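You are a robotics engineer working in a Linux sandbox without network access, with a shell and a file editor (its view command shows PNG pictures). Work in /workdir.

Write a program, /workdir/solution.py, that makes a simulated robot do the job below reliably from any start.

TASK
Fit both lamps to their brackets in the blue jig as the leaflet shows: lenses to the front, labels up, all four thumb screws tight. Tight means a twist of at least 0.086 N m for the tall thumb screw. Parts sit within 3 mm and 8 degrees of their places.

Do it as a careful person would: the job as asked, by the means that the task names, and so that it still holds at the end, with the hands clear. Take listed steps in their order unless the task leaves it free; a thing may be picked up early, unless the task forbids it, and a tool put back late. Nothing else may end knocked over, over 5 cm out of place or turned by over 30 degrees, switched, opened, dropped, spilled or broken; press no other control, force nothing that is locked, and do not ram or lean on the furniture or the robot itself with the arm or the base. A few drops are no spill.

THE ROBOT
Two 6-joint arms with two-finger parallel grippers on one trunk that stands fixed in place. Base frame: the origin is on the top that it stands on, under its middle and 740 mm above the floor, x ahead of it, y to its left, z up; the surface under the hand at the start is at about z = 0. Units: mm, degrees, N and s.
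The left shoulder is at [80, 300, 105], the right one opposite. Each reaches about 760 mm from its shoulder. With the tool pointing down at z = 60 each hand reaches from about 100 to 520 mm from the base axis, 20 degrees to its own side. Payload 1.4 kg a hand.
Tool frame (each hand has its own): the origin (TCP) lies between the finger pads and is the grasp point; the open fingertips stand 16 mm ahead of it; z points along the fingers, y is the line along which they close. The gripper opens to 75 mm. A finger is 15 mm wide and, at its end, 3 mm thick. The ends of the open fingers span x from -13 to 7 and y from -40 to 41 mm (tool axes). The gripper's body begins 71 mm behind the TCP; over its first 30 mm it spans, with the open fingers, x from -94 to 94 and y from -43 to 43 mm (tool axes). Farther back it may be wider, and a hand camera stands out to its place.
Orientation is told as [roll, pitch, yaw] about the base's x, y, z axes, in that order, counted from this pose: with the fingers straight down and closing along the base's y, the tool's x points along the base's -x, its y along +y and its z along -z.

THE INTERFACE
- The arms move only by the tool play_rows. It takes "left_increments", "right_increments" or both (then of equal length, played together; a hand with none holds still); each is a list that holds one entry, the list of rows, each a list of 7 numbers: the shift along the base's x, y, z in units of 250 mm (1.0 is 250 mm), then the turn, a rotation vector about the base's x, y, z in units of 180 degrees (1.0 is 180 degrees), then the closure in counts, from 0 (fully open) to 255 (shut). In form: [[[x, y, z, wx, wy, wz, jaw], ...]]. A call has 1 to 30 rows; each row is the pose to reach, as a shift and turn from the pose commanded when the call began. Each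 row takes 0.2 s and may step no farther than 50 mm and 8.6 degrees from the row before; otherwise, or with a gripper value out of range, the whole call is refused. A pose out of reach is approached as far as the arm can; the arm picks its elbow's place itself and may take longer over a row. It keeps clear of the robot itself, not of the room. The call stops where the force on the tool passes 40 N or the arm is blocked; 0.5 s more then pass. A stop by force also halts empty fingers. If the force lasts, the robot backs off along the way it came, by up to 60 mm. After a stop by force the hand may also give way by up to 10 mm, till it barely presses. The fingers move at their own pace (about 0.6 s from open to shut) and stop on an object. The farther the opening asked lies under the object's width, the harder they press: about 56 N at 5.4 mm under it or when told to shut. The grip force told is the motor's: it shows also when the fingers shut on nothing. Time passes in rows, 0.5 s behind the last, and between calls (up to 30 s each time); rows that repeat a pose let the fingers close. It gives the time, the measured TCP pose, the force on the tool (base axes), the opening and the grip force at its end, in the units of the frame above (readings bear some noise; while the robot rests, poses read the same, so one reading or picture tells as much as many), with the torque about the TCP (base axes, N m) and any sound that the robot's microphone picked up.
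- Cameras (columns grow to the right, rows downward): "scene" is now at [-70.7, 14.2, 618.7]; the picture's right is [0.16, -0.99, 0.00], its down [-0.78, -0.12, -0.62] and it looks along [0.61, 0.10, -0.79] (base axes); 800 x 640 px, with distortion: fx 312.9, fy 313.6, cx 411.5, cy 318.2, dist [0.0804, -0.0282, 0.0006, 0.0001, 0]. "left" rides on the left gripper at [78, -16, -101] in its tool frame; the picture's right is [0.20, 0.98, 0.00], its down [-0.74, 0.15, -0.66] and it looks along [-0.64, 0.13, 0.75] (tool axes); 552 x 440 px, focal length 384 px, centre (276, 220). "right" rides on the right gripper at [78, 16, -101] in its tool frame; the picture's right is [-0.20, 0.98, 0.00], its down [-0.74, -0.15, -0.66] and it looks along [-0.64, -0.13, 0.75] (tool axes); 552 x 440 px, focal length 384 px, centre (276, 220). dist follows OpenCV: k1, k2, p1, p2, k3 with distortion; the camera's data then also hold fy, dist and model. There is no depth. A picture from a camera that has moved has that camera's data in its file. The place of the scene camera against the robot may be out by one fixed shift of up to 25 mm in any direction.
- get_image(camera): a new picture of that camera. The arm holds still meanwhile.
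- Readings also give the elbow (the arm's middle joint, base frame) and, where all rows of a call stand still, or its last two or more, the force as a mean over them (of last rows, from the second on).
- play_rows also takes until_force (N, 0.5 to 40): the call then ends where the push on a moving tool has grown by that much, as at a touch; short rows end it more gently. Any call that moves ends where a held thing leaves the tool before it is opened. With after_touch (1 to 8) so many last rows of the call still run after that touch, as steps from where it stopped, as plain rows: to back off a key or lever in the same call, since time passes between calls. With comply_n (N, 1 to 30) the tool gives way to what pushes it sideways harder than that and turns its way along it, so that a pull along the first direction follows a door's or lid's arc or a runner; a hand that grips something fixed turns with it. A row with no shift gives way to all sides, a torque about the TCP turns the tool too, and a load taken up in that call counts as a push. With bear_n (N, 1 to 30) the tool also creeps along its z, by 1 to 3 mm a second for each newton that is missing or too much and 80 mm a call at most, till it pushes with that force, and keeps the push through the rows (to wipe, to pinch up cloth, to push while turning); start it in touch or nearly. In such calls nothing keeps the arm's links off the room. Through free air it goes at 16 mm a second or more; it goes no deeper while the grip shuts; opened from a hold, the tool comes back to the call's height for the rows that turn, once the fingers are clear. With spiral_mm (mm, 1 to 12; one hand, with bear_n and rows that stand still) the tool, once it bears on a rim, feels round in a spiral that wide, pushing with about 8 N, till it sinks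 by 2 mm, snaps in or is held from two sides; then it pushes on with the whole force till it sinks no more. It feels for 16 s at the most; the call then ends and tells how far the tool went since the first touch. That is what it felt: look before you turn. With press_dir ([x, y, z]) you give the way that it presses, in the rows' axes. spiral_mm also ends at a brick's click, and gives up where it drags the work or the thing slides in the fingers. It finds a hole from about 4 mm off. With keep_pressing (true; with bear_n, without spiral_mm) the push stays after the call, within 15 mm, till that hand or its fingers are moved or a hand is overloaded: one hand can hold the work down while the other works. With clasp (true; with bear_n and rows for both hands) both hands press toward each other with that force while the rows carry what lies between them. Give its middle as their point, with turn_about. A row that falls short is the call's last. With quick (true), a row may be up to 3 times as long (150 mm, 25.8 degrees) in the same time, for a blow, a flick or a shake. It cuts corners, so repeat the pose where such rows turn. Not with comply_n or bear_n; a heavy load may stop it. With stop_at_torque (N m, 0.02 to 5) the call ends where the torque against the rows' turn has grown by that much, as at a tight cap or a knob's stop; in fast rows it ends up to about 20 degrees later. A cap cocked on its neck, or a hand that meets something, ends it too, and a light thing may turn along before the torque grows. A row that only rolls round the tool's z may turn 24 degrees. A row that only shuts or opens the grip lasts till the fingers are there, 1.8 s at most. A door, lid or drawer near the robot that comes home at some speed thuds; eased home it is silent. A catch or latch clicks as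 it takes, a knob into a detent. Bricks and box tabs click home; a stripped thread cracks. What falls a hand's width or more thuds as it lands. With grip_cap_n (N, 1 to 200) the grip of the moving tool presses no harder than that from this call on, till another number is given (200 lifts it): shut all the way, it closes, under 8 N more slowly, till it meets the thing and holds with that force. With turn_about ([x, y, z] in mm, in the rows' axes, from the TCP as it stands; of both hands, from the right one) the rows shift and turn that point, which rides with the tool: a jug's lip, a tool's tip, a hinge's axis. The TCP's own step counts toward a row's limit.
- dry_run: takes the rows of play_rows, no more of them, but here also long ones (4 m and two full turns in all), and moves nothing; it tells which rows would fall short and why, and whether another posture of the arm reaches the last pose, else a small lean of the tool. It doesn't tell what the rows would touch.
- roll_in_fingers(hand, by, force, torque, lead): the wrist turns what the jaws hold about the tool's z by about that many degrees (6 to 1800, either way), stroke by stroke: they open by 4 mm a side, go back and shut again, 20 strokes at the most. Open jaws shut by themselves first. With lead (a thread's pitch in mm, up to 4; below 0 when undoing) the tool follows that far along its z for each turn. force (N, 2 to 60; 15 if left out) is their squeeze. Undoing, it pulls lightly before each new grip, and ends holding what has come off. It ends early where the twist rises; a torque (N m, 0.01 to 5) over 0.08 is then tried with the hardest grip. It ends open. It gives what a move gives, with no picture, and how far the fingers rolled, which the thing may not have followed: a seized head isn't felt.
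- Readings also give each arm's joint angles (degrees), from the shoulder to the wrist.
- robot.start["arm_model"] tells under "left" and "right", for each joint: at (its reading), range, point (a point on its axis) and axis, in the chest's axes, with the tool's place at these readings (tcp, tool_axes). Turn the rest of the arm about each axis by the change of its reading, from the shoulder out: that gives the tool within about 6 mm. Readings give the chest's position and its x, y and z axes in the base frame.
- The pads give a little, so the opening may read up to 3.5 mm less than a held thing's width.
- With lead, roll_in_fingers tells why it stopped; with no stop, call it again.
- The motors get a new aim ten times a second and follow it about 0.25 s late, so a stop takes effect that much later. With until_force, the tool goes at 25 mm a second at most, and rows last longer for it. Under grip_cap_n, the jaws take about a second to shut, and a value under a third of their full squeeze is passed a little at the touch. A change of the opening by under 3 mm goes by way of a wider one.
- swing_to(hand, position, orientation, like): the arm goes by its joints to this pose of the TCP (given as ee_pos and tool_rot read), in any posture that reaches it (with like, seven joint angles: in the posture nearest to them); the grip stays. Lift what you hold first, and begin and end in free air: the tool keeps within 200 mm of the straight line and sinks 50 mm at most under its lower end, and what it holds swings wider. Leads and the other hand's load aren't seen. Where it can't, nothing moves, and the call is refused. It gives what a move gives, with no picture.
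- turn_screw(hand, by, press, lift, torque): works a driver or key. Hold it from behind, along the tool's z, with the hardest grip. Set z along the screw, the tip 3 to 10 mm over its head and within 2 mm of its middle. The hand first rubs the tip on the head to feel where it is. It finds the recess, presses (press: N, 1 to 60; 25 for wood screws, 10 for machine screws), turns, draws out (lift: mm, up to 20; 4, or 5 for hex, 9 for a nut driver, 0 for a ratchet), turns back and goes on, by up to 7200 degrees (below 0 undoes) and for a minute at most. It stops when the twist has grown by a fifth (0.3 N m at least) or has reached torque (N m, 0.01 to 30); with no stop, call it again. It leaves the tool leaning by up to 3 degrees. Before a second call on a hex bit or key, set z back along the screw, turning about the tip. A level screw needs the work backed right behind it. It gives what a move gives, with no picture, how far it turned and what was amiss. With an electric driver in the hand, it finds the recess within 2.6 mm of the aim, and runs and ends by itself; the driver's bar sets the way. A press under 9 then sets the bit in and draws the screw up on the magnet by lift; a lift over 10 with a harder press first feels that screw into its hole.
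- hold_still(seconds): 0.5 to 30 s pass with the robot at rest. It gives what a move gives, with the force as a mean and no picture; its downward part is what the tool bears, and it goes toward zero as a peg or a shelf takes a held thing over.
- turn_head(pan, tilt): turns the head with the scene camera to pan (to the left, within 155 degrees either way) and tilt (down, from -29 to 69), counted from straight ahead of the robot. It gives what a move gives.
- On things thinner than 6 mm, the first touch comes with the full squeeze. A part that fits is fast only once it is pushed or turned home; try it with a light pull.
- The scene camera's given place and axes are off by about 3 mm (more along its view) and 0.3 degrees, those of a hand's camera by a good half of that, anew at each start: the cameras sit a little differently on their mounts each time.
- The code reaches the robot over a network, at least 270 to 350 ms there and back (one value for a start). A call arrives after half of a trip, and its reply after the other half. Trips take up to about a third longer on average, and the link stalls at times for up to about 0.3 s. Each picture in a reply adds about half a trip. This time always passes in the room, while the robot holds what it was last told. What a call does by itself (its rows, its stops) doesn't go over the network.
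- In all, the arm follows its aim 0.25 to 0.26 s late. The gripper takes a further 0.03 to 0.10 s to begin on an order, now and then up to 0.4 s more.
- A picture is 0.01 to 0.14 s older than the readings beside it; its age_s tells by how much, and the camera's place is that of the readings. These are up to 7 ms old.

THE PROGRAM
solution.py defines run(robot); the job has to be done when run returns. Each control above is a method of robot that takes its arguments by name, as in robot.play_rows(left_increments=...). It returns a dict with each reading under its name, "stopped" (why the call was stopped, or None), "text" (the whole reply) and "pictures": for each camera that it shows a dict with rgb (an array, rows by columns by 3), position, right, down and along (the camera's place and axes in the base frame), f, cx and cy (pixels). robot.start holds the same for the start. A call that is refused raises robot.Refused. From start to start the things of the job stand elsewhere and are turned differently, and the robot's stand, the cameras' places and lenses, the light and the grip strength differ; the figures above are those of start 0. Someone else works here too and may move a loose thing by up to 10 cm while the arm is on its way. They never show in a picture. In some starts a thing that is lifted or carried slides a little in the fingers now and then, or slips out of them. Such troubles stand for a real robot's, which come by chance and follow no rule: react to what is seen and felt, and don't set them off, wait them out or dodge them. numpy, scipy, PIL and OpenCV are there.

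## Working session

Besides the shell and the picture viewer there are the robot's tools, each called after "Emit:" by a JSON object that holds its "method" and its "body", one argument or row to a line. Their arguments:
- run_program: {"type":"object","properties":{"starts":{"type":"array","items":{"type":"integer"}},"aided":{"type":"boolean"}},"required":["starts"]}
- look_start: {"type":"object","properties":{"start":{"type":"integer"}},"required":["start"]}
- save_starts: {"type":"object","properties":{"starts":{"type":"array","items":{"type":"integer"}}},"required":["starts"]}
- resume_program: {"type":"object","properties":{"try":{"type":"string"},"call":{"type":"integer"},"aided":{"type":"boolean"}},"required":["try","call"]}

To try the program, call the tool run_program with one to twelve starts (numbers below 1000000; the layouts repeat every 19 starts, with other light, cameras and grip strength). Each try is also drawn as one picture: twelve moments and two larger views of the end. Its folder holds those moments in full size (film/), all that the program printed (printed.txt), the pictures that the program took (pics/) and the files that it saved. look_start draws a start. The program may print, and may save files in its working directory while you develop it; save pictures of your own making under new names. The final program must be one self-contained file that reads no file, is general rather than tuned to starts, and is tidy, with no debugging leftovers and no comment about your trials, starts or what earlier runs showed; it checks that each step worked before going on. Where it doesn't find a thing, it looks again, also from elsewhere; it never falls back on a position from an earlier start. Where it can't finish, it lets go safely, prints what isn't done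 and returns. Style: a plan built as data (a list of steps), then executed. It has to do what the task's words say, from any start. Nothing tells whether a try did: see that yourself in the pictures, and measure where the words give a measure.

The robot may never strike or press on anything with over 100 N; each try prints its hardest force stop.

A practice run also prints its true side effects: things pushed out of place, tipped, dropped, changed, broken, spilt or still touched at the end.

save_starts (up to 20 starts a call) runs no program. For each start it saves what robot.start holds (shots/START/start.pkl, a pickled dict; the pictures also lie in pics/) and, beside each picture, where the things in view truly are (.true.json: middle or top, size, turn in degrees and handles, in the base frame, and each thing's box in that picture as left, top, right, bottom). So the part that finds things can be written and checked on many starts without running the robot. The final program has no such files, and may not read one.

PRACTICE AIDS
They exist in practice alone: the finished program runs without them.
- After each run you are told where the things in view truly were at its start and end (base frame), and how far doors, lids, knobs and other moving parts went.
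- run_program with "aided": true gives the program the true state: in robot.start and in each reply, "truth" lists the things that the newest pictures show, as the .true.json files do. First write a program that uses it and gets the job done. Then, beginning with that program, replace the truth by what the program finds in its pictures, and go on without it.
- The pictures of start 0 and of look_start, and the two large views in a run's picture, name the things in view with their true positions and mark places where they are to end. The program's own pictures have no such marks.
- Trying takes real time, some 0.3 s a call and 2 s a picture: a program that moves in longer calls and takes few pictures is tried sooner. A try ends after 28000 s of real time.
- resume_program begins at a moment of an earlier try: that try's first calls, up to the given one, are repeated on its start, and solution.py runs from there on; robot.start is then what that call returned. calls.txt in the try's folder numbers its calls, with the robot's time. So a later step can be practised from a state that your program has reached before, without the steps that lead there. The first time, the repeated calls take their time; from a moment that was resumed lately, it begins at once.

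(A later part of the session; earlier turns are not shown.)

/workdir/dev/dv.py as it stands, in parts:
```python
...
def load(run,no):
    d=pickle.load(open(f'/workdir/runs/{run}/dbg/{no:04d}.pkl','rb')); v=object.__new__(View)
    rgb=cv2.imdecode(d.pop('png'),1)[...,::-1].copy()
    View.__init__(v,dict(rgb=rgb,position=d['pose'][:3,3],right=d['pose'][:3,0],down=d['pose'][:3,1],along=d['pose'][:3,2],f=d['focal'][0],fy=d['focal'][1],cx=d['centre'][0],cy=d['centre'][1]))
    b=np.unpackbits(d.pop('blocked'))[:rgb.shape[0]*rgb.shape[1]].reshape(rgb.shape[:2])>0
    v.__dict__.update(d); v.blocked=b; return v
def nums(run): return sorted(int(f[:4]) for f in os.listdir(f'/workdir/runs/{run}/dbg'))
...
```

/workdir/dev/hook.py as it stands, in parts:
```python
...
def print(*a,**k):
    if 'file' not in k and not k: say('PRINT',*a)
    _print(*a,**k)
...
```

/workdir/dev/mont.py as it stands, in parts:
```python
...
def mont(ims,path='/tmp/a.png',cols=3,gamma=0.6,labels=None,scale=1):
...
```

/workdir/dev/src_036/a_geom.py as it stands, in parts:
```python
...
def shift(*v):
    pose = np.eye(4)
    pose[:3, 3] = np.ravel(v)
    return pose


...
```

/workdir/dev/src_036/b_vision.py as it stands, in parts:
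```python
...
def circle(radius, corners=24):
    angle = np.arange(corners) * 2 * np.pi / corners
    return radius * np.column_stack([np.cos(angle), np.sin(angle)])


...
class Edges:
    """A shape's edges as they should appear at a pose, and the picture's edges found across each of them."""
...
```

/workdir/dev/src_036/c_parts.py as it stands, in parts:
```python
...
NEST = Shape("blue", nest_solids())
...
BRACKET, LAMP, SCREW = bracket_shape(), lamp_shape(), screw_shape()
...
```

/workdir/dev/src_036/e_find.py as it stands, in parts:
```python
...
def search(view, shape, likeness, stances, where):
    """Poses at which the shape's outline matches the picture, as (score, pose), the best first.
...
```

```bash
cd /workdir; cat > /tmp/th.py <<'EOF'
import re,glob,numpy as np
for d in sorted(glob.glob('runs/036_start*')):
    L=open(d+'/log.txt').read().split('\n'); print(d)
    for i,l in enumerate(L):
        if 'THREAD' in l:
            j=i; es=[]; st=None; ne=None
            while j>0 and (st is None):
                j-=1
                if ' ease ' in L[j]: es.append(re.search(r'ease (\w+) \[([^\]]*)\]',L[j]))
                if ' settle ' in L[j]: st=re.search(r'calls \[([^\]]*)\]',L[j]).group(1)
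            while 'sight NEST' not in L[j]: j-=1
            ne=re.search(r'share (\S+).*at \[([^\]]*)\]',L[j])
            es=es[::-1]
            f=lambda s,n=3:' '.join(f'{float(x):5.1f}' for x in s.split()[:n])
            print('  ',l.split(']')[0][1:].split()[0].rjust(4),es[0].group(1)[0],l.split('THREAD')[1].split(')')[0].ljust(18),'nest',ne.group(1),f(ne.group(2)),'|st',f(st),'|push',f(es[0].group(2)),'|turn',f(es[1].group(2)),'|pull',f(es[2].group(2)))
EOF
python3 /tmp/th.py
```

```text
runs/036_start135
    344 l  True (0.5, 0      nest 0.83 428.9 -79.2  60.5 |st  -1.5   0.4   0.5 |push   0.1   4.8  -0.0 |turn   0.0   4.5   0.9 |pull   1.6  -6.5   1.1
    487 l  False (0.5, 0     nest 0.81 292.9 -78.8  61.8 |st  -0.3  -0.3   0.8 |push   0.8   8.4  -9.2 |turn  -1.8   9.4 -14.1 |pull  -0.7  -0.6  -1.8
    498 l  True (1.7, 0      nest 0.83 294.4 -78.2  61.9 |st  -0.6  -0.7   1.6 |push  -0.6   3.8  -0.3 |turn  -1.2   3.8   0.7 |pull   0.4  -5.8   0.8
    604 r  True (0.5, 0      nest 0.83 429.9 -78.0  60.0 |st   0.3  -0.1   1.4 |push  -0.2  -3.0   0.3 |turn  -1.1  -2.8  -0.2 |pull  -0.3   8.0  -0.2
    730 r  False (0.5, 0     nest 0.75 292.5 -76.4  60.3 |st  -1.4   0.5  -2.5 |push   3.9  -9.9  -7.1 |turn   2.0 -10.1  -6.9 |pull  -0.3   0.2  -0.5
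    740 r  True (1.7, 0      nest 0.85 292.7 -77.7  59.6 |st   0.2   0.1   0.5 |push   0.5  -4.7  -0.5 |turn  -0.8  -4.9  -0.6 |pull  -1.0   7.0  -1.9
runs/036_start136
    240 l  True (0.5, 0      nest 0.84 436.5  43.9  61.6 |st   0.1   0.5  -0.4 |push  -0.5   5.7  -0.4 |turn  -0.6   4.8  -0.6 |pull   1.0  -4.4  -0.1
    377 l  True (0.5, 0      nest 0.89 302.6  33.9  61.3 |st   0.3  -0.2   0.2 |push  -1.4   4.7   0.2 |turn  -0.5   4.4   0.3 |pull   0.8  -4.5   0.6
    469 r  True (0.5, 0      nest 0.79 439.6  45.8  60.4 |st  -0.1  -0.5  -0.2 |push  -0.9  -3.3   0.5 |turn  -1.3  -3.5   0.6 |pull  -0.2   8.3   0.2
    577 r  True (0.5, 0      nest 0.88 304.0  37.1  60.7 |st   0.3   0.5  -0.4 |push  -0.8  -4.1   0.6 |turn  -1.6  -4.5   0.2 |pull   0.4   7.5  -0.7
runs/036_start137
    191 l  True (0.5, 0      nest 0.90 431.1  17.0  61.8 |st   0.4   0.5   0.1 |push  -1.3   2.7   0.7 |turn  -0.8   2.3   0.8 |pull   0.5  -5.3   0.9
    327 l  True (0.5, 0      nest 0.87 294.6  17.1  61.9 |st   0.4  -0.3   1.7 |push  -0.8   3.4   0.1 |turn   0.1   3.6   0.7 |pull   0.1  -4.8   1.2
    424 r  False (0.5, 0     nest 0.78 428.8  19.4  59.6 |st  -0.4   0.3  -0.6 |push   2.1  -8.2  -3.8 |turn   9.1  -5.7  -4.2 |pull   0.1  -0.6  -2.0
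    436 r  True (1.7, 0      nest 0.83 428.8  19.0  59.4 |st   0.1   0.7   2.4 |push  -0.2  -3.6  -1.4 |turn  -0.5  -3.5  -1.4 |pull   1.3   7.4  -2.1
    627 r  False (0.5, 0     nest 0.79 293.1  19.3  60.7 |st  -0.1  -0.7  -1.3 |push   0.6  -8.6  -8.4 |turn   0.8  -8.5  -7.6 |pull   0.9   0.3  -0.5
    638 r  True (1.7, 0      nest 0.84 293.2  19.0  60.7 |st  -0.8   0.7  -0.1 |push  -0.3  -3.5  -2.0 |turn  -0.8  -3.3  -1.9 |pull   1.3   7.6  -2.5
runs/036_start139
    196 l  False (0.5, 0     nest 0.89 435.7  14.2  61.6 |st   0.0  -0.1  -0.3 |push   4.5   7.8  -2.5 |turn  -1.8   8.1  -8.6 |pull  -0.7  -0.7  -1.1
    206 l  True (1.7, 0      nest 0.94 435.9  13.8  61.4 |st   0.1   0.5   0.0 |push  -0.4   4.5  -1.0 |turn  -0.4   4.0  -0.4 |pull   1.1  -4.7  -0.4
    324 l  False (0.5, 0     nest 0.91 299.5  16.5  62.1 |st  -0.6  -0.3  -1.1 |push   3.1  10.7  -8.6 |turn   6.3  10.5  -9.3 |pull  -0.8   0.5  -3.1
    336 l  True (1.7, 0      nest 0.82 298.6  16.3  61.5 |st  -1.4   0.3  -0.6 |push  -0.7   6.2  -0.6 |turn   0.9   6.1  -0.2 |pull   0.6  -4.9   0.3
    436 r  False (0.5, 0     nest 0.89 434.8  16.2  59.5 |st  -0.6  -1.0  -0.6 |push   3.5  -9.4  -5.9 |turn   8.7  -8.8  -4.9 |pull   1.6  -0.4  -0.7
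    448 r  True (1.7, 0      nest 0.90 435.3  16.0  59.7 |st  -1.6  -0.3  -2.1 |push  -0.3  -3.5  -1.0 |turn  -1.2  -3.4  -1.9 |pull   0.9   7.9  -2.1
    540 r  True (0.5, 0      nest 0.85 299.1  17.2  61.6 |st   0.3   0.3   0.2 |push   0.1  -4.6  -0.3 |turn  -1.0  -4.7  -1.9 |pull   1.6   7.5  -2.6
runs/036_start140
    204 l  True (0.5, 0      nest 0.89 431.8  15.1  60.0 |st   1.0   0.2   1.1 |push  -0.4   3.7  -0.1 |turn   0.1   3.2   0.5 |pull   1.2  -4.5   0.7
    320 l  True (0.5, 0      nest 0.81 296.5  17.1  61.2 |st   0.1   0.3  -0.3 |push  -0.4   3.5   0.8 |turn   0.6   3.4   1.8 |pull   0.4  -4.3   2.2
    414 r  True (0.5, 0      nest 0.91 432.6  18.5  61.0 |st  -0.2   0.8   0.2 |push  -1.0  -4.8  -0.2 |turn  -2.0  -4.5  -0.7 |pull   0.7   7.4  -1.1
    510 r  True (0.5, 0      nest 0.87 295.8  18.8  62.5 |st   0.5   0.0   0.2 |push  -0.4  -4.7  -0.9 |turn  -1.3  -4.9  -1.4 |pull   1.3   7.5  -2.1
runs/036_start142
    200 l  True (0.5, 0      nest 0.79 368.0 -35.4  60.5 |st   0.3  -0.7   1.4 |push   0.5   3.6   0.2 |turn   0.7   4.2   0.5 |pull   1.4  -4.9   1.0
    333 l  True (0.5, 0      nest 0.88 235.1 -33.8  61.4 |st   0.7  -0.1   1.1 |push  -1.2   7.9  -0.3 |turn   0.5   5.2   0.9 |pull   0.7  -5.3   1.0
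    428 r  True (0.5, 0      nest 0.75 368.9 -34.7  59.3 |st  -0.0  -0.3  -0.0 |push  -0.5  -2.5  -0.1 |turn  -2.0  -2.4  -0.9 |pull  -0.8   7.9  -0.8
    530 r  False (0.5, 0     nest 0.80 233.7 -33.8  60.8 |st   0.2  -1.3  -0.3 |push  -1.0  -7.7  -6.7 |turn   1.1  -7.3  -5.6 |pull  -2.1  -0.6  -1.5
    541 r  False (1.7, 0     nest 0.86 233.2 -33.0  60.7 |st   0.9  -0.2  -1.0 |push  -0.6  -8.0  -8.0 |turn   0.2  -8.1  -6.9 |pull  -1.1  -0.9   0.5
    553 r  True (-0.9, 0     nest 0.86 234.5 -33.3  61.3 |st   0.4   0.3   0.5 |push  -0.7  -2.7   0.9 |turn  -2.7  -3.1  -0.1 |pull  -1.4   6.8  -0.7
runs/036_start143
    219 l  False (0.5, 0     nest 0.92 454.9  13.1  60.1 |st   0.2  -0.2   1.1 |push   4.0   8.3  -3.9 |turn   1.7   7.9  -9.1 |pull   0.5  -0.5  -2.3
    230 l  True (1.7, 0      nest 0.89 455.2  13.4  60.0 |st  -0.3  -0.7   0.6 |push   0.9   3.6  -0.9 |turn   1.1   3.7  -0.1 |pull   1.6  -5.8  -0.9
    374 l  True (0.5, 0      nest 0.87 319.3  15.5  60.5 |st   1.0  -0.1   1.2 |push   0.1   3.4   1.6 |turn   0.1   2.7   2.7 |pull   0.5  -5.0   2.4
    478 r  True (0.5, 0      nest 0.90 454.9  15.9  61.1 |st   1.1  -1.1   1.0 |push  -0.2  -5.5  -0.2 |turn  -1.6  -5.5  -0.1 |pull   1.2   8.1  -0.9
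    586 r  True (0.5, 0      nest 0.93 319.1  17.5  61.8 |st  -0.2  -0.1   0.6 |push  -0.9  -5.9  -0.3 |turn  -1.5  -6.1  -0.7 |pull   1.0   7.9  -1.6
runs/036_start144
    229 l  True (0.5, 0      nest 0.94 443.7 115.8  61.2 |st   0.0  -1.1  -0.0 |push  -0.6   5.0  -0.4 |turn   0.5   4.8  -0.2 |pull   0.7  -4.6  -0.4
    351 l  True (0.5, 0      nest 0.91 306.9 118.3  61.1 |st  -0.3  -0.4   0.2 |push  -0.3   4.8   0.5 |turn   0.3   4.7  -1.2 |pull   0.5  -5.0   0.5
    448 r  False (0.5, 0     nest 0.92 444.4 117.4  60.5 |st  -0.3  -0.1  -0.2 |push   1.4  -8.9  -5.7 |turn   7.2  -8.4  -3.4 |pull   0.1   0.3   0.7
    460 r  True (1.7, 0      nest 0.92 443.1 118.2  60.8 |st   0.3  -1.4  -2.8 |push  -0.5  -4.8  -1.4 |turn  -1.5  -4.6  -1.9 |pull   1.2   7.6  -2.2
    613 r  False (0.5, 0     nest 0.93 306.8 120.1  61.7 |st   0.4   0.7   0.3 |push  -1.3  -9.7  -7.5 |turn  -0.4  -9.8  -6.3 |pull  -0.0   0.3   1.6
    624 r  True (1.7, 0      nest 0.89 307.0 119.7  61.6 |st  -0.4  -0.5  -0.2 |push  -0.4  -4.4  -1.6 |turn  -0.7  -4.5  -2.0 |pull   1.7   8.6  -2.2
runs/036_start145
    247 l  True (0.5, 0      nest 0.90 442.9 126.5  58.4 |st  -0.8   0.2   0.1 |push  -1.3   4.6   0.6 |turn  -0.7   4.4   1.6 |pull   0.9  -5.5   1.4
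    356 l  True (0.5, 0      nest 0.80 305.9 123.2  58.8 |st  -0.4  -0.3  -0.4 |push   0.3   4.8   1.0 |turn   1.3   4.5   2.1 |pull   0.9  -4.7   1.5
    450 r  False (0.5, 0     nest 0.91 443.8 128.1  60.5 |st  -0.4   0.2  -0.5 |push   3.1  -9.5  -6.0 |turn   7.8  -9.9  -2.1 |pull  -1.1  -0.5  -2.3
    459 r  False (1.7, 0     nest 0.86 444.6 128.2  60.7 |st  -0.6  -0.1  -0.0 |push   2.2  -9.5  -6.0 |turn   7.5  -9.0  -1.5 |pull   0.3  -0.6   0.8
    470 r  False (-0.9, 0    nest 0.94 445.1 128.1  60.2 |st  -0.9  -0.6  -1.0 |push   1.4  -9.7  -5.5 |turn   8.1  -6.1  -2.3 |pull   0.6  -1.7  -0.9
    482 r  True (0.5, 1.4    nest 0.90 444.2 128.4  60.6 |st   0.3  -0.1   0.2 |push   1.4  -9.5  -4.8 |turn   0.2  -4.5   0.2 |pull   2.5   7.4  -0.2
    596 r  False (0.5, 0     nest 0.81 307.4 125.3  61.5 |st  -0.1   0.1   0.4 |push   0.2  -9.6 -10.1 |turn   1.4  -9.7 -10.1 |pull   1.1  -0.1  -1.1
    606 r  False (1.7, 0     nest 0.91 309.0 125.1  61.6 |st  -0.1  -0.6  -0.2 |push   0.1  -9.2 -10.0 |turn   1.8  -9.3  -9.6 |pull   1.6   0.1  -1.4
    615 r  True (-0.9, 0     nest 0.87 309.1 125.0  61.8 |st   0.2   0.1   0.0 |push  -0.4  -4.1   1.5 |turn  -1.4  -4.4   0.3 |pull   1.2   8.1  -0.3
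runs/036_start147
    189 l  True (0.5, 0      nest 0.90 430.8  63.6  60.6 |st  -0.1  -0.4  -0.5 |push  -0.9   2.8   0.2 |turn   0.2   2.5   0.6 |pull   1.0  -4.8   0.7
    327 l  True (0.5, 0      nest 0.83 294.3  65.8  59.9 |st   0.1  -0.2   0.1 |push  -0.4   4.7   0.5 |turn   1.3   4.3   0.8 |pull   1.0  -4.6   0.9
    423 r  True (0.5, 0      nest 0.81 429.3  65.8  62.1 |st   1.1  -0.3   0.9 |push  -0.8  -3.2  -0.7 |turn  -1.0  -2.7  -0.8 |pull   1.2   7.8  -0.4
    535 r  False (0.5, 0     nest 0.84 292.8  68.6  61.8 |st   0.1  -0.5   0.2 |push  -1.8 -10.4 -10.8 |turn  -0.8 -10.1  -8.8 |pull   1.2  -0.8  -0.5
    546 r  False (1.7, 0     nest 0.84 293.9  68.3  62.3 |st   0.0   0.8  -0.0 |push  -2.6  -9.4  -8.4 |turn  -0.5  -9.3  -8.3 |pull   0.7  -0.3   0.1
    556 r  False (-0.9, 0    nest 0.79 292.3  68.9  62.2 |st  -0.2  -0.3   0.5 |push  -1.9  -9.9  -9.0 |turn  -0.2  -9.6  -8.4 |pull  -0.4  -0.4   0.6
    566 r  False (0.5, 1.4   nest 0.86 293.4  68.8  62.1 |st   0.6  -0.8  -0.1 |push  -0.7  -9.7  -9.5 |turn  -0.7  -9.8  -7.5 |pull   0.2  -0.3   0.4
    575 r  True (0.5, -1.4   nest 0.86 294.0  68.5  62.5 |st   0.3   0.4  -0.5 |push  -2.5  -4.3  -0.2 |turn  -2.9  -4.4  -0.7 |pull  -0.4   7.5  -0.7
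runs/036_start148
    222 l  True (0.5, 0      nest 0.81 434.1  69.6  62.1 |st   1.0  -0.8   0.0 |push  -0.5   4.7  -0.3 |turn   0.0   3.9   0.2 |pull   0.8  -4.5   0.3
    337 l  True (0.5, 0      nest 0.91 298.9  69.6  61.5 |st  -0.4  -0.9   0.9 |push  -1.1   3.5   0.5 |turn  -0.3   3.2   0.8 |pull   0.2  -5.1   0.8
    436 r  False (0.5, 0     nest 0.81 434.8  71.1  60.6 |st   0.4   0.3   0.7 |push   2.3  -9.4  -4.5 |turn  -0.5  -7.1  -0.7 |pull   0.4  -0.4   1.2
    447 r  True (1.7, 0      nest 0.92 436.1  70.6  60.3 |st  -0.1  -0.5  -0.3 |push  -0.5  -4.4  -1.6 |turn  -1.8  -4.2  -2.3 |pull   0.9   7.2  -2.4
    537 r  False (0.5, 0     nest 0.83 299.1  70.5  61.8 |st  -0.3  -0.3   1.2 |push  -0.8  -9.7 -10.2 |turn  -1.0  -9.6 -11.3 |pull   1.0  -0.3  -2.9
    547 r  False (1.7, 0     nest 0.91 300.0  70.5  61.9 |st  -1.0  -0.2  -1.0 |push  -1.0  -9.0  -9.7 |turn  -1.8  -9.1  -9.5 |pull   1.0   0.2  -2.5
    557 r  False (-0.9, 0    nest 0.91 299.0  71.1  61.1 |st   0.0   0.4   0.3 |push  -1.1 -10.7  -9.6 |turn  -1.6 -10.6  -9.9 |pull   0.5   0.1  -2.8
    567 r  False (0.5, 1.4   nest 0.91 299.2  70.6  61.9 |st   0.3  -0.0  -0.3 |push  -0.1  -9.3  -9.3 |turn  -1.3  -9.4  -8.6 |pull   0.9  -0.1  -1.9
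    578 r  False (0.5, -1.4  nest 0.82 298.4  70.5  61.7 |st  -1.0  -0.1  -0.1 |push  -0.4  -9.3  -8.6 |turn   0.4  -9.4  -9.3 |pull   1.2   0.7  -0.8
    588 r  False (2.4, 1.2   nest 0.91 298.8  70.3  61.4 |st  -0.1   1.2   1.4 |push  -0.6  -9.6  -9.8 |turn  -1.2  -9.9  -9.1 |pull   0.6  -0.6  -1.6
    599 r  False (2.4, -1.2  nest 0.88 298.7  71.2  61.6 |st  -0.8  -1.0  -1.1 |push  -1.0  -9.8  -9.2 |turn  -0.9  -9.9  -9.5 |pull   0.8  -1.2  -2.1
    648 r  False (0.5, 0     nest 0.91 299.3  70.5  61.7 |st  -0.0  -0.1  -0.8 |push  -0.6  -9.9  -9.2 |turn  -0.8  -9.7 -10.0 |pull   0.7   0.5  -1.5
    659 r  False (1.7, 0     nest 0.91 299.8  70.5  62.0 |st  -0.5   0.4   1.0 |push  -0.9  -9.6 -10.1 |turn  -1.2  -9.5 -10.5 |pull   0.9  -0.1  -3.6
    670 r  False (-0.9, 0    nest 0.88 298.2  71.0  61.6 |st  -0.4  -0.8  -1.6 |push  -1.1  -9.9 -10.7 |turn  -1.1 -10.1 -11.6 |pull  -0.2  -0.3  -3.1
    681 r  False (0.5, 1.4   nest 0.88 298.9  70.8  61.5 |st  -0.6  -1.1  -1.2 |push  -1.0  -9.9 -10.2 |turn  -1.0  -9.8 -10.9 |pull   0.4   0.2  -1.6
    691 r  False (0.5, -1.4  nest 0.91 299.1  70.5  62.0 |st   0.1   0.5   0.3 |push  -1.9  -9.4  -9.5 |turn  -1.1  -9.5 -10.4 |pull   1.0  -0.3  -2.1
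    701 r  False (2.4, 1.2   nest 0.92 299.9  70.6  61.5 |st  -1.1  -0.0   0.4 |push  -1.0  -9.8 -10.9 |turn  -1.1 -10.1 -10.2 |pull   1.2  -0.1  -2.6
    711 r  False (2.4, -1.2  nest 0.86 298.1  71.2  62.2 |st   0.1   0.1   0.7 |push  -0.9 -10.3 -10.9 |turn  -2.5 -10.3  -9.9 |pull   0.7   0.4  -2.8
    759 r  False (0.5, 0     nest 0.82 298.1  70.9  61.6 |st  -0.1   0.6  -0.0 |push   0.5  -9.8  -9.9 |turn   0.2  -9.8  -9.7 |pull   0.8   1.3  -2.0
    769 r  False (1.7, 0     nest 0.95 299.9  70.5  61.5 |st   0.3  -0.5   0.8 |push  -1.1  -9.6 -10.5 |turn  -1.5  -9.5 -10.9 |pull  -0.0   0.4  -2.9
    779 r  False (-0.9, 0    nest 0.93 299.8  70.3  61.5 |st  -0.4   0.6   1.3 |push  -1.4  -9.6 -10.7 |turn  -2.3  -9.4 -10.2 |pull   0.2  -0.3  -2.6
    790 r  False (0.5, 1.4   nest 0.91 299.0  70.7  61.6 |st  -0.3  -0.4  -0.4 |push  -1.0  -9.7 -10.3 |turn  -1.4  -9.6  -8.9 |pull   0.6   0.3  -2.1
    802 r  True (0.5, -1.4   nest 0.84 297.5  71.0  61.5 |st   0.3   1.0   1.4 |push  -1.5  -5.0  -0.7 |turn  -2.2  -5.1  -0.7 |pull  -0.1   8.0  -1.1
runs/036_start151
    256 l  True (0.5, 0      nest 0.84 388.9 -20.4  60.8 |st  -0.2  -1.2  -0.1 |push   0.0   2.8   0.0 |turn   0.3   2.9   0.3 |pull   1.7  -5.5   0.7
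    396 l  False (0.5, 0     nest 0.84 253.6 -24.8  61.3 |st   0.3  -0.1  -0.8 |push   0.4   9.5  -9.1 |turn   0.5   9.9 -13.0 |pull  -1.0   0.6  -3.4
    407 l  False (1.7, 0     nest 0.83 253.8 -25.0  61.7 |st   0.9  -0.6   0.5 |push  -0.7   4.3  -1.4 |turn  -1.2   7.0   0.4 |pull   0.9  -0.0   1.6
    417 l  False (-0.9, 0    nest 0.86 253.9 -24.4  61.6 |st  -0.8  -0.8   0.2 |push  -0.5   8.2  -7.9 |turn   0.3   8.5 -10.7 |pull   1.0  -0.8   1.3
    428 l  True (0.5, 1.4    nest 0.85 253.2 -24.7  61.6 |st   0.1  -0.0  -0.6 |push  -0.8   3.8  -0.2 |turn  -0.1   4.2   0.3 |pull  -0.9  -5.2   0.8
    524 r  True (0.5, 0      nest 0.74 390.6 -17.3  61.1 |st   0.0   0.5   1.5 |push  -0.3  -3.5  -0.1 |turn  -1.4  -3.7  -0.2 |pull   0.6   7.9  -0.8
    635 r  True (0.5, 0      nest 0.80 253.5 -21.7  62.1 |st   0.2   0.1   0.2 |push   0.1  -4.0   0.3 |turn  -0.5  -4.0  -0.3 |pull   0.8   6.8  -1.9
```

```bash
cd /workdir; cat dev/dv.py; ls runs/036_start148/dbg | tr '\n' ' '; sed -n '/^\[52[3-9] /,/^\[548 /p' runs/036_start148/log.txt | cut -c1-200 | head -70; cat src/c_parts.py
```

```text
# dv.py RUN [numbers] [cols] [scale]: draw the debug views
from lib import *
import os
SH=dict(JIG=JIG,NEST=NEST,BRACKET=BRACKET,LAMP=LAMP,SCREW=SCREW)
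def load(run,no):
    d=pickle.load(open(f'/workdir/runs/{run}/dbg/{no:04d}.pkl','rb')); v=object.__new__(View)
    rgb=cv2.imdecode(d.pop('png'),1)[...,::-1].copy()
    View.__init__(v,dict(rgb=rgb,position=d['pose'][:3,3],right=d['pose'][:3,0],down=d['pose'][:3,1],along=d['pose'][:3,2],f=d['focal'][0],fy=d['focal'][1],cx=d['centre'][0],cy=d['centre'][1]))
    b=np.unpackbits(d.pop('blocked'))[:rgb.shape[0]*rgb.shape[1]].reshape(rgb.shape[:2])>0
    v.__dict__.update(d); v.blocked=b; return v
def nums(run): return sorted(int(f[:4]) for f in os.listdir(f'/workdir/runs/{run}/dbg'))
def show(v,s=1,crop=None):
    last={}
    for it in v.items:
        if it['name'] in SH: last[(it['name'],tuple((it['pose'][:3,3]/25).round()))]=it
    x0,y0,x1,y1=crop or (0,0,*v.rgb.shape[1::-1])
    im=cv2.resize((255*(v.rgb[y0:y1,x0:x1]/255.)**.6).astype(np.uint8),None,fx=s,fy=s,interpolation=cv2.INTER_CUBIC if s>=1 else cv2.INTER_AREA)
    for j,it in enumerate(last.values()):
        E=Edges(v,SH[it['name']],it['pose'],2,[(SH[a],b) for a,b in it['others'] if a in SH]); col=[(255,0,0),(255,255,0),(255,0,255),(0,255,255)][j%4]
        for u in (E.pixels-[x0,y0]+.5)*s-.5: cv2.circle(im,(int(round(u[0])),int(round(u[1]))),1 if s>1.5 else 0,col,-1)
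        cv2.putText(im,f"{it['name']} {it['share']:.2f}",(4,32+14*j),0,.4,col,1)
    return im
if __name__=='__main__':
    run=sys.argv[1]; N=nums(run); print(N)
    if len(sys.argv)>2: N=eval(sys.argv[2])
    crop=eval(sys.argv[5]) if len(sys.argv)>5 else None
    mont([show(load(run,n),float(sys.argv[4]) if len(sys.argv)>4 else 1,crop) for n in N],cols=int(sys.argv[3]) if len(sys.argv)>3 else 3,gamma=1,labels=N)
0000.pkl 0002.pkl 0007.pkl 0012.pkl 0014.pkl 0016.pkl 0018.pkl 0020.pkl 0022.pkl 0024.pkl 0027.pkl 0029.pkl 0031.pkl 0033.pkl 0035.pkl 0038.pkl 0040.pkl 0042.pkl 0046.pkl 0053.pkl 0055.pkl 0057.pkl 0069.pkl 0071.pkl 0075.pkl 0081.pkl 0093.pkl 0095.pkl 0097.pkl 0101.pkl 0107.pkl 0109.pkl 0111.pkl 0121.pkl 0123.pkl 0127.pkl 0132.pkl 0137.pkl 0139.pkl 0142.pkl 0154.pkl 0156.pkl 0160.pkl 0166.pkl 0171.pkl 0173.pkl 0175.pkl 0185.pkl 0189.pkl 0191.pkl 0196.pkl 0200.pkl 0206.pkl 0214.pkl 0309.pkl 0314.pkl 0321.pkl 0329.pkl 0412.pkl 0416.pkl 0422.pkl 0429.pkl 0440.pkl 0512.pkl 0517.pkl 0523.pkl 0530.pkl 0540.pkl 0550.pkl 0560.pkl 0571.pkl 0581.pkl 0592.pkl 0608.pkl 0619.pkl 0621.pkl 0623.pkl 0627.pkl 0633.pkl 0641.pkl 0652.pkl 0663.pkl 0674.pkl 0685.pkl 0694.pkl 0704.pkl 0720.pkl 0731.pkl 0733.pkl 0735.pkl 0739.pkl 0746.pkl 0753.pkl 0762.pkl 0772.pkl 0783.pkl 0794.pkl 0861.pkl 0863.pkl [523 1737s]   sight SCREW share 0.98 n 29 at [154.37 -37.32  60.01] moved [-0.25 -0.22 -0.58 -0.   -0.   -0.  ]
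[523 1737s] PICKED right True [ 0.16 -0.28  0.09] 19.4 [153.6  -37.53  60.64] lean 0 
[524 1743s]     play r 25 at [297.82 -30.09 112.28] q-cmd [ 0.37 -0.2  -0.75  1.54  0.54  0.45] open 19.4 54.1 F [0.2, 1.1, 1.7]
[524 1743s] > press_lamp
[525 1745s]     play l 1 at [257.67 581.49 192.95] q-cmd [ 0.14 -0.39 -0.04  0.63 -0.3  -0.42] open 0.0 42.3 F [1.2, 1.1, 0.9]
[526 1751s]     play l 24 at [294.52  83.44 190.05] q-cmd [-0.16  0.39 -0.33  0.26  0.46  0.15] open 0.0 41.1 F [1.8, 0.0, 2.6]
[527 1755s]     play l 13 at [292.17  81.53 163.91] q-cmd [ 0.18 -0.1  -0.08 -0.02  0.12  0.23] open 0.0 41.8 F [-0.4, 0.5, -0.3]
[527 1755s]   settle left 1 calls [-0.55 -0.61  0.9  -0.   -0.26 -0.03] bias [-0.34 -0.25 -0.14  0.27 -0.28 -0.39]
[528 1762s]     play l 15 at [293.05  81.82 155.82] q-cmd [-0.16 -2.44 -3.48 -4.61 -4.99 -0.1 ] open 0.0 40.8 F [1.9, -0.6, 13.3]
[528 1762s]   ease left [ 0.34 -0.32  2.81 -0.28  0.13 -0.07] [ -0.  -0. -12.]
[528 1762s] HELD [-6.49 11.84 93.86] [1.9, -0.6, 13.3]
[529 1766s]     play r 13 at [298.73  -0.99 109.8 ] q-cmd [-0.02  0.23 -0.07  0.11 -0.21  0.24] open 19.4 54.6 F [-0.8, -0.2, -1.0]
[529 1766s]   settle right 1 calls [-0.53  0.44 -0.24  0.08  0.21  0.07] bias [ 0.07  0.08 -0.31 -0.04 -0.18  0.01]
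[530 1766s]   sight NEST share 0.83 n 109 at [299.08  70.48  61.83] moved [-0.46  0.5  -0.13  0.34  0.22  0.46]
[531 1770s]     play r 10 at [300.01   3.68 111.67] q-cmd [-0.07  0.19 -0.36  0.24 -0.25  0.01] open 19.4 53.7 F [-0.7, 0.1, -0.8]
[532 1774s]     play r 9 at [299.51   3.27 111.07] q-cmd [-0.05  0.14 -0.25  0.26 -0.16  0.25] open 19.4 54.3 F [0.3, -0.2, -1.0]
[533 1777s]     play r 9 at [299.22   2.46 111.18] q-cmd [-0.05 -0.07 -0.18  0.51 -0.05 -0.03] open 19.4 54.0 F [0.1, -0.3, -0.4]
[533 1777s]   settle right 3 calls [-0.3  -0.32  1.17 -0.02 -0.09  0.05] bias [ 0.08  0.15 -0.1  -0.21 -0.06  0.01]
[535 1786s]     play r 19 at [298.51   6.57  99.92] q-cmd [-0.72  0.14  0.26  2.59  0.73 -0.02] open 19.4 54.1 F [-1.2, -3.8, -0.5]
[535 1786s]   ease right [ -0.81  -9.71 -10.16  -2.32   1.94  -1.28] 
[536 1790s]     play r 11 at [299.42   6.66  98.88] q-cmd [-0.71  0.57  0.36  2.57  1.33 -0.3 ] open 19.4 52.8 F [-0.6, -4.2, -1.0]
[536 1790s]   ease right [ -1.04  -9.64 -11.27  -2.82   2.02  -1.33] 
[537 1796s]     play r 15 at [301.72  -4.8  107.09] q-cmd [-0.09  0.54 -0.09  0.05  0.04 -0.24] open 19.4 53.7 F [1.3, 0.9, -0.4]
[537 1796s]   ease right [ 0.97 -0.3  -2.94 -0.25  0.21 -0.01] 
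[537 1796s] THREAD False (0.5, 0) [-2.49 -0.97 19.64] 
[539 1804s]     play r 28 at [299.33  -1.9  108.2 ] q-cmd [ 0.16 -0.05  0.27  0.04  0.59 -0.16] open 19.4 53.8 F [-0.5, 1.3, -0.7]
[539 1804s]   settle right 2 calls [-0.24 -0.68 -1.28 -0.33 -0.45 -0.18] bias [-0.01  0.23 -0.24 -0.15 -0.32  0.1 ]
[540 1804s]   sight NEST share 0.91 n 113 at [300.    70.46  61.93] moved [ 0.46  0.49 -0.03  0.79  0.27 -0.05]
[541 1808s]     play r 10 at [299.83   2.07 111.88] q-cmd [-0.24  0.08 -0.22  0.43 -0.45  0.11] open 19.4 54.1 F [-0.5, -2.2, -0.5]
[542 1812s]     play r 9 at [301.42   2.46 111.3 ] q-cmd [-0.16  0.19 -0.04 -0.25  0.07  0.27] open 19.4 54.7 F [-1.1, 0.4, -0.1]
[543 1815s]     play r 9 at [298.92   2.15 109.78] q-cmd [-0.04  0.15  0.09  0.17 -0.18  0.11] open 19.4 53.9 F [-0.7, -0.7, -1.4]
[543 1815s]   settle right 3 calls [-0.96 -0.23 -1.   -0.03  0.19  0.1 ] bias [ 0.1   0.24 -0.27 -0.06 -0.17 -0.01]
[545 1824s]     play r 19 at [298.82   6.89 101.23] q-cmd [-0.77  0.17  0.3   2.33  0.36 -0.07] open 19.4 54.7 F [-2.2, -5.1, -1.4]
[545 1824s]   ease right [-0.99 -8.99 -9.74 -2.02  1.91 -1.01] 
[546 1828s]     play r 11 at [299.17   6.81 101.52] q-cmd [-0.65  0.18  0.62  2.17  1.16  0.  ] open 19.4 54.2 F [-1.7, -3.3, -0.9]
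[546 1828s]   ease right [-1.77 -9.08 -9.51 -2.44  1.93 -1.34] 
[547 1833s]     play r 13 at [302.04  -4.16 108.3 ] q-cmd [-0.04  0.65 -0.32  0.24 -0.02 -0.24] open 19.4 54.0 F [-0.4, 0.2, -0.5]
[547 1833s]   ease right [ 1.    0.24 -2.45 -0.24  0.29  0.08] 
[547 1833s] THREAD False (1.7, 0) [-0.81 -0.99 18.59] 
[549 1842s]     play r 28 at [300.54  -2.18 107.71] q-cmd [-0.13  0.15  0.36 -0.42  0.05 -0.17] open 19.4 53.6 F [-2.2, -1.6, -1.2]
[549 1842s]   settle right 2 calls [ 0.65 -0.58 -1.32  0.04 -0.4  -0.04] bias [ 0.13  0.25 -0.44  0.19 -0.21  0.09]
[550 1842s]   sight NEST share 0.91 n 115 at [298.98  71.06  61.07] moved [-0.56  1.08 -0.89 -0.35 -0.01 -0.16]
[551 1846s]     play r 11 at [297.99   4.52 109.31] q-cmd [-0.    0.22 -0.37  0.54 -0.19  0.24] open 19.4 53.7 F [-0.3, 0.1, 0.1]
[552 1850s]     play r 9 at [298.08   4.72 108.41] q-cmd [ 0.02  0.32 -0.19  0.2  -0.17  0.2 ] open 19.4 53.7 F [-0.5, -0.8, -1.4]
[553 1853s]     play r 9 at [298.49   4.32 108.92] q-cmd [-0.05  0.2  -0.15  0.18 -0.14  0.13] open 19.4 54.0 F [-0.4, -1.1, -0.8]
[553 1853s]   settle right 3 calls [0.01 0.38 0.26 0.07 0.05 0.04] bias [ 0.08  0.13 -0.25  0.05 -0.08 -0.04]
[555 1862s]     play r 19 at [297.3    6.72  98.97] q-cmd [-0.78 -0.04  0.15  3.08  0.72 -0.1 ] open 19.4 54.1 F [-0.4, -3.8, 0.6]
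[555 1862s]   ease right [ -1.14 -10.73  -9.6   -2.48   1.99  -1.29] 
[556 1866s]     play r 11 at [297.93   6.82  98.72] q-cmd [-0.86  0.51  0.1   3.25  1.04 -0.18] open 19.4 54.2 F [0.7, -4.0, 0.4]
[556 1866s]   ease right [ -1.63 -10.63  -9.93  -2.87   2.54  -1.38] 
[557 1872s]     play r 15 at [300.15  -4.14 105.96] q-cmd [ 0.01  0.35  0.18 -0.39  0.13  0.1 ] open 19.4 53.9 F [0.5, -0.8, 0.2]
[557 1872s]   ease right [ 0.52  0.1  -2.82 -0.19  0.14 -0.12] 
[557 1872s] THREAD False (-0.9, 0) [-3.76 -0.54 20.07] 
[559 1880s]     play r 28 at [298.01  -0.42 107.93] q-cmd [ 0.03  0.13  0.27 -0.07  0.1  -0.24] open 19.4 54.0 F [-1.0, -0.3, -1.0]
[559 1880s]   settle right 2 calls [-0.47 -0.37 -1.64 -0.15 -0.28  0.12] bias [ 0.04  0.14 -0.4   0.16 -0.15  0.08]
[560 1880s]   sight NEST share 0.91 n 115 at [299.25  70.56  61.9 ] moved [-0.29  0.58 -0.07  0.66  0.33  0.32]
[561 1884s]     play r 11 at [298.82   3.68 111.28] q-cmd [-0.02  0.25 -0.43  0.28 -0.14  0.12] open 19.4 54.1 F [-0.4, -1.1, -0.2]
[562 1888s]     play r 9 at [297.12   2.65 109.58] q-cmd [ 0.08  0.04 -0.03  0.3   0.07  0.42] open 19.4 53.7 F [0.1, 0.5, -1.2]
[563 1891s]     play r 9 at [298.51   2.56 109.37] q-cmd [-0.1   0.31 -0.26  0.43 -0.09  0.02] open 19.4 54.3 F [0.2, -1.0, 0.8]
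[563 1891s]   settle right 3 calls [ 0.3  -0.02 -0.33 -0.12  0.12  0.02] bias [-0.01  0.08 -0.2  -0.01 -0.15 -0.05]
[565 1900s]     play r 19 at [297.92   6.78 100.54] q-cmd [-0.82  0.13  0.29  2.26  0.55  0.09] open 19.4 53.9 F [-0.5, -4.6, 0.3]
[565 1900s]   ease right [-0.13 -9.3  -9.32 -2.02  1.87 -1.3 ] 
[566 1904s]     play r 11 at [297.86   6.7  101.31] q-cmd [-0.73  0.12  0.51  2.32  1.14  0.  ] open 19.4 53.8 F [-1.9, -2.9, 0.1]
[566 1904s]   ease right [-1.33 -9.39 -8.61 -2.42  1.91 -1.4 ] 
[567 1909s]     play r 13 at [300.35  -4.58 107.81] q-cmd [-0.07  0.32  0.02 -0.19  0.08  0.11] open 19.4 54.2 F [-0.6, 0.2, -0.5]
[567 1909s]   ease right [ 0.92 -0.1  -1.87 -0.15  0.18 -0.17] 
[567 1909s] THREAD False (0.5, 1.4) [-1.4   0.43 19.2 ] 
[569 1918s]     play r 28 at [301.23  -1.98 107.57] q-cmd [-0.14  0.42 -0.13  0.21  0.21 -0.36] open 19.4 53.7 F [-1.7, -0.7, -1.6]
[570 1921s]     play r 9 at [300.45  -1.75 109.96] q-cmd [-0.25  0.15 -0.23  0.3  -0.24  0.07] open 19.4 53.9 F [-1.3, -0.1, -0.4]
[570 1921s]   settle right 3 calls [ 0.79 -0.35  0.82  0.1   0.05 -0.04] bias [ 0.1  -0.03 -0.12 -0.06 -0.18  0.12]
# ---------------------------------------------------------------- the parts

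NEST_TOP, NEST_PITCH, AXIS_HEIGHT = 62.0, 135.7, 46.0
EAR_FACE, EAR_THICKNESS = 38.0, 1.5
LAMP_WIDTH, LAMP_DEPTH, LAMP_HALF_HEIGHT = 71.0, 50.0, 33.3
HEAD_RADIUS, HEAD_LENGTH, SHANK_LENGTH = 10.2, 9.0, 8.0
HOLDER_TOP = 16.0


def nest_solids():
    """Origin: the middle of the bracket's pocket, with x away from the lens."""
    walls = ([(-27.9, 0), (-27.9, 21.6), (-24.2, 21.6), (-21.2, 14.3), (-21.2, 0)],
             [(-21.2, 0), (-21.2, 12.3), (-19.5, 12.3), (-14.8, 5.2), (-14.8, 0)],
             [(27.3, 0), (27.3, 15.9), (16.3, 14.6), (15.2, 10.2), (15.2, 0)])
    stop = prism([(44.8, 0), (44.8, 8.2), (41.3, 8.2), (38.5, 4.1), (38.5, 0)], 0, -11.9, 11.9)
    post = prism([(27.3, 0), (33.6, 0), (33.6, 29), (27.3, 24.9)], 1, 14, 21.9)
    plate = box(-27.9, 33.6, -44.8, 44.8, -9, 0)
    return [plate] + [prism(wall, 1, -21.9, 21.9) for wall in walls] + both_sides(stop, post)


def bracket_shape():
    """Origin: the middle of its underside, with y along the screws."""
    widths = [(14.5, 0), (14.5, 17.6), (10, 26), (7.6, 34.3), (7.6, AXIS_HEIGHT)]
    ear = [[(a, z), (-a, z), (-b, top), (b, top)] for (a, z), (b, top) in zip(widths, widths[1:])]
    ear = [prism(o, 1, EAR_FACE - EAR_THICKNESS, EAR_FACE) for o in ear + [circle(10.4) + [0, AXIS_HEIGHT]]]
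    return Shape("dark", [box(-14.5, 14.5, -EAR_FACE, EAR_FACE, 0, EAR_THICKNESS)] + both_sides(*ear))


def lamp_shape():
    """Origin: midway between its threads, with x away from the lens and the label toward z."""
    sections = (-20.4, 33.4, 33.3, 11.7), (7, 33.4, 33.3, 11.7), (18.5, 32, 30.5, 11.7), (25.8, 27.7, 26.3, 8.4)
    body = np.vstack([flat(rounded(a, b, radius), 0, x) for x, a, b, radius in sections])
    boss = prism(np.vstack([circle(9, 12), circle(3.4, 6) + [0, 20.9]]), 1, -35, 35)
    lens = flat(rounded(25.7, 27.7, 4.3), 0, -20.4), -X
    label = flat(oblong(4.7, 13.1) - [0.35, 0], 2, LAMP_HALF_HEIGHT), Z
    threads = [(flat(circle(4, 12), 1, side * 35), side * Y) for side in (1, -1)]
    return Shape("dark", [body, boss], [lens, label] + threads)


def screw_shape():
    """Origin: the middle of its head, with the shank along -z."""
    top = HEAD_LENGTH / 2
    rings = (-top, 0.8), (0.8 - top, 0), (top - 1.3, 0), (top, 1.3)
    head = np.vstack([flat(circle(HEAD_RADIUS - bevel), 2, z) for z, bevel in rings])
    return Shape("dark", [head, prism(circle(2.05, 8), 2, 0.7 - top - SHANK_LENGTH, -top)])


def finger_solids(opening):
    sections = (16, -5.1, 5.5, 0, 2.7), (4.7, -15.2, 6.1, -0.15, 4.3), (-10.4, -28.6, 5.7, 0.55, 7.1), \
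        (-57, -65.2, 7.4, 2.6, 24.5)
    rings = [box(a, b, inner + opening / 2, outer + opening / 2, z, z)[::2] for z, a, b, inner, outer in sections]
    return both_sides(*[np.vstack(pair) for pair in zip(rings, rings[1:])])


def finger_points(opening):
    solids = finger_solids(opening)
    return np.vstack([solid[:4] + (solid[4:] - solid[:4]) * f for solid in solids for f in (0, 0.33, 0.67)])


def palm_solids(opening):
    return both_sides(box(-70, 12, opening / 2, opening / 2 + 30, -75, -56)) + [box(-90, 14, -50, 50, -90, -62)]


NEST = Shape("blue", nest_solids())
JIG = Shape("blue", nest_solids() + [solid + NEST_PITCH * X for solid in nest_solids()])
BRACKET, LAMP, SCREW = bracket_shape(), lamp_shape(), screw_shape()
FINGER_POINTS = finger_points(75)
WEIGHTS = {BRACKET: 0.5, LAMP: 1.3, SCREW: 0.1}
OPENINGS = {BRACKET: 24.0, LAMP: 75.0, SCREW: 38.0}  # with which the fingers come around each part
WIDTHS = {BRACKET: (-1.0, 4.0), LAMP: (63.0, 73.5), SCREW: (16.0, 24.0)}  # between which they hold it


def stance(height, roll=0.0, on_side=0.0):
    return shift(height * Z) @ turn(Y, roll) @ turn(X, on_side)


# The ways in which a part can rest on the table, the upright one first.
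STANCES = {
    BRACKET: [stance(0), stance(14.5, 90)],
    LAMP: [stance(LAMP_HALF_HEIGHT, roll) for roll in (0, 73, 90, 107, 180)]
    + [stance(20.4, -90), stance(37, 19, 90), stance(37, 19, -90), stance(LAMP_HALF_HEIGHT, 12)],
    SCREW: [stance(SHANK_LENGTH + HEAD_LENGTH / 2), stance(10.2, 43), stance(HEAD_RADIUS, 90), stance(HEAD_LENGTH / 2, 180)],
}
# By how many degrees a part may be tilted when it is set down in each of these stances.
SLACKS = {BRACKET: (16, 8), LAMP: (14, 4, 8, 8, 0, 0, 0, 0, 0), SCREW: (0, 12, 12, 0)}
FACES = ["label", "thread", "blank", "thread"]  # a lamp's faces, in turn about its x
# The turns that leave a part looking the same.
TWINS = {BRACKET: [np.eye(4), turn(Z, 180)], LAMP: [np.eye(4)], SCREW: [turn(Z, spin) for spin in range(0, 360, 15)]}
```

```bash
cd /workdir/dev; OMP_NUM_THREADS=1 python3 - <<'EOF'
from dv import *
ims=[];labs=[]
for run,n in [('036_start148',530),('036_start148',571),('036_start148',794),('036_start136',569),('036_start147',527),('036_start143',579)]:
    N=nums(run); n=min(N,key=lambda k:abs(k-n)); v=load(run,n)
    x0,y0,x1,y1=150,60,430,300
    im=cv2.resize((255*(v.rgb[y0:y1,x0:x1]/255.)**.45).astype(np.uint8),None,fx=2.2,fy=2.2,interpolation=cv2.INTER_CUBIC)
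    it=[i for i in v.items if i['name']=='NEST'][-1]
    for sh,P,col in ((BRACKET,it['pose'],(255,0,0)),):
        E=Edges(v,sh,P,2,[(LAMP,P@shift(0,0,46))])
        for u in (E.pixels-[x0,y0]+.5)*2.2-.5: cv2.circle(im,(int(round(u[0])),int(round(u[1]))),0,col,-1)
    ims.append(im);labs.append(f'{run[9:]}:{n}')
mont(ims,cols=3,gamma=1,labels=labs)
EOF
```

```text
(no output)
```

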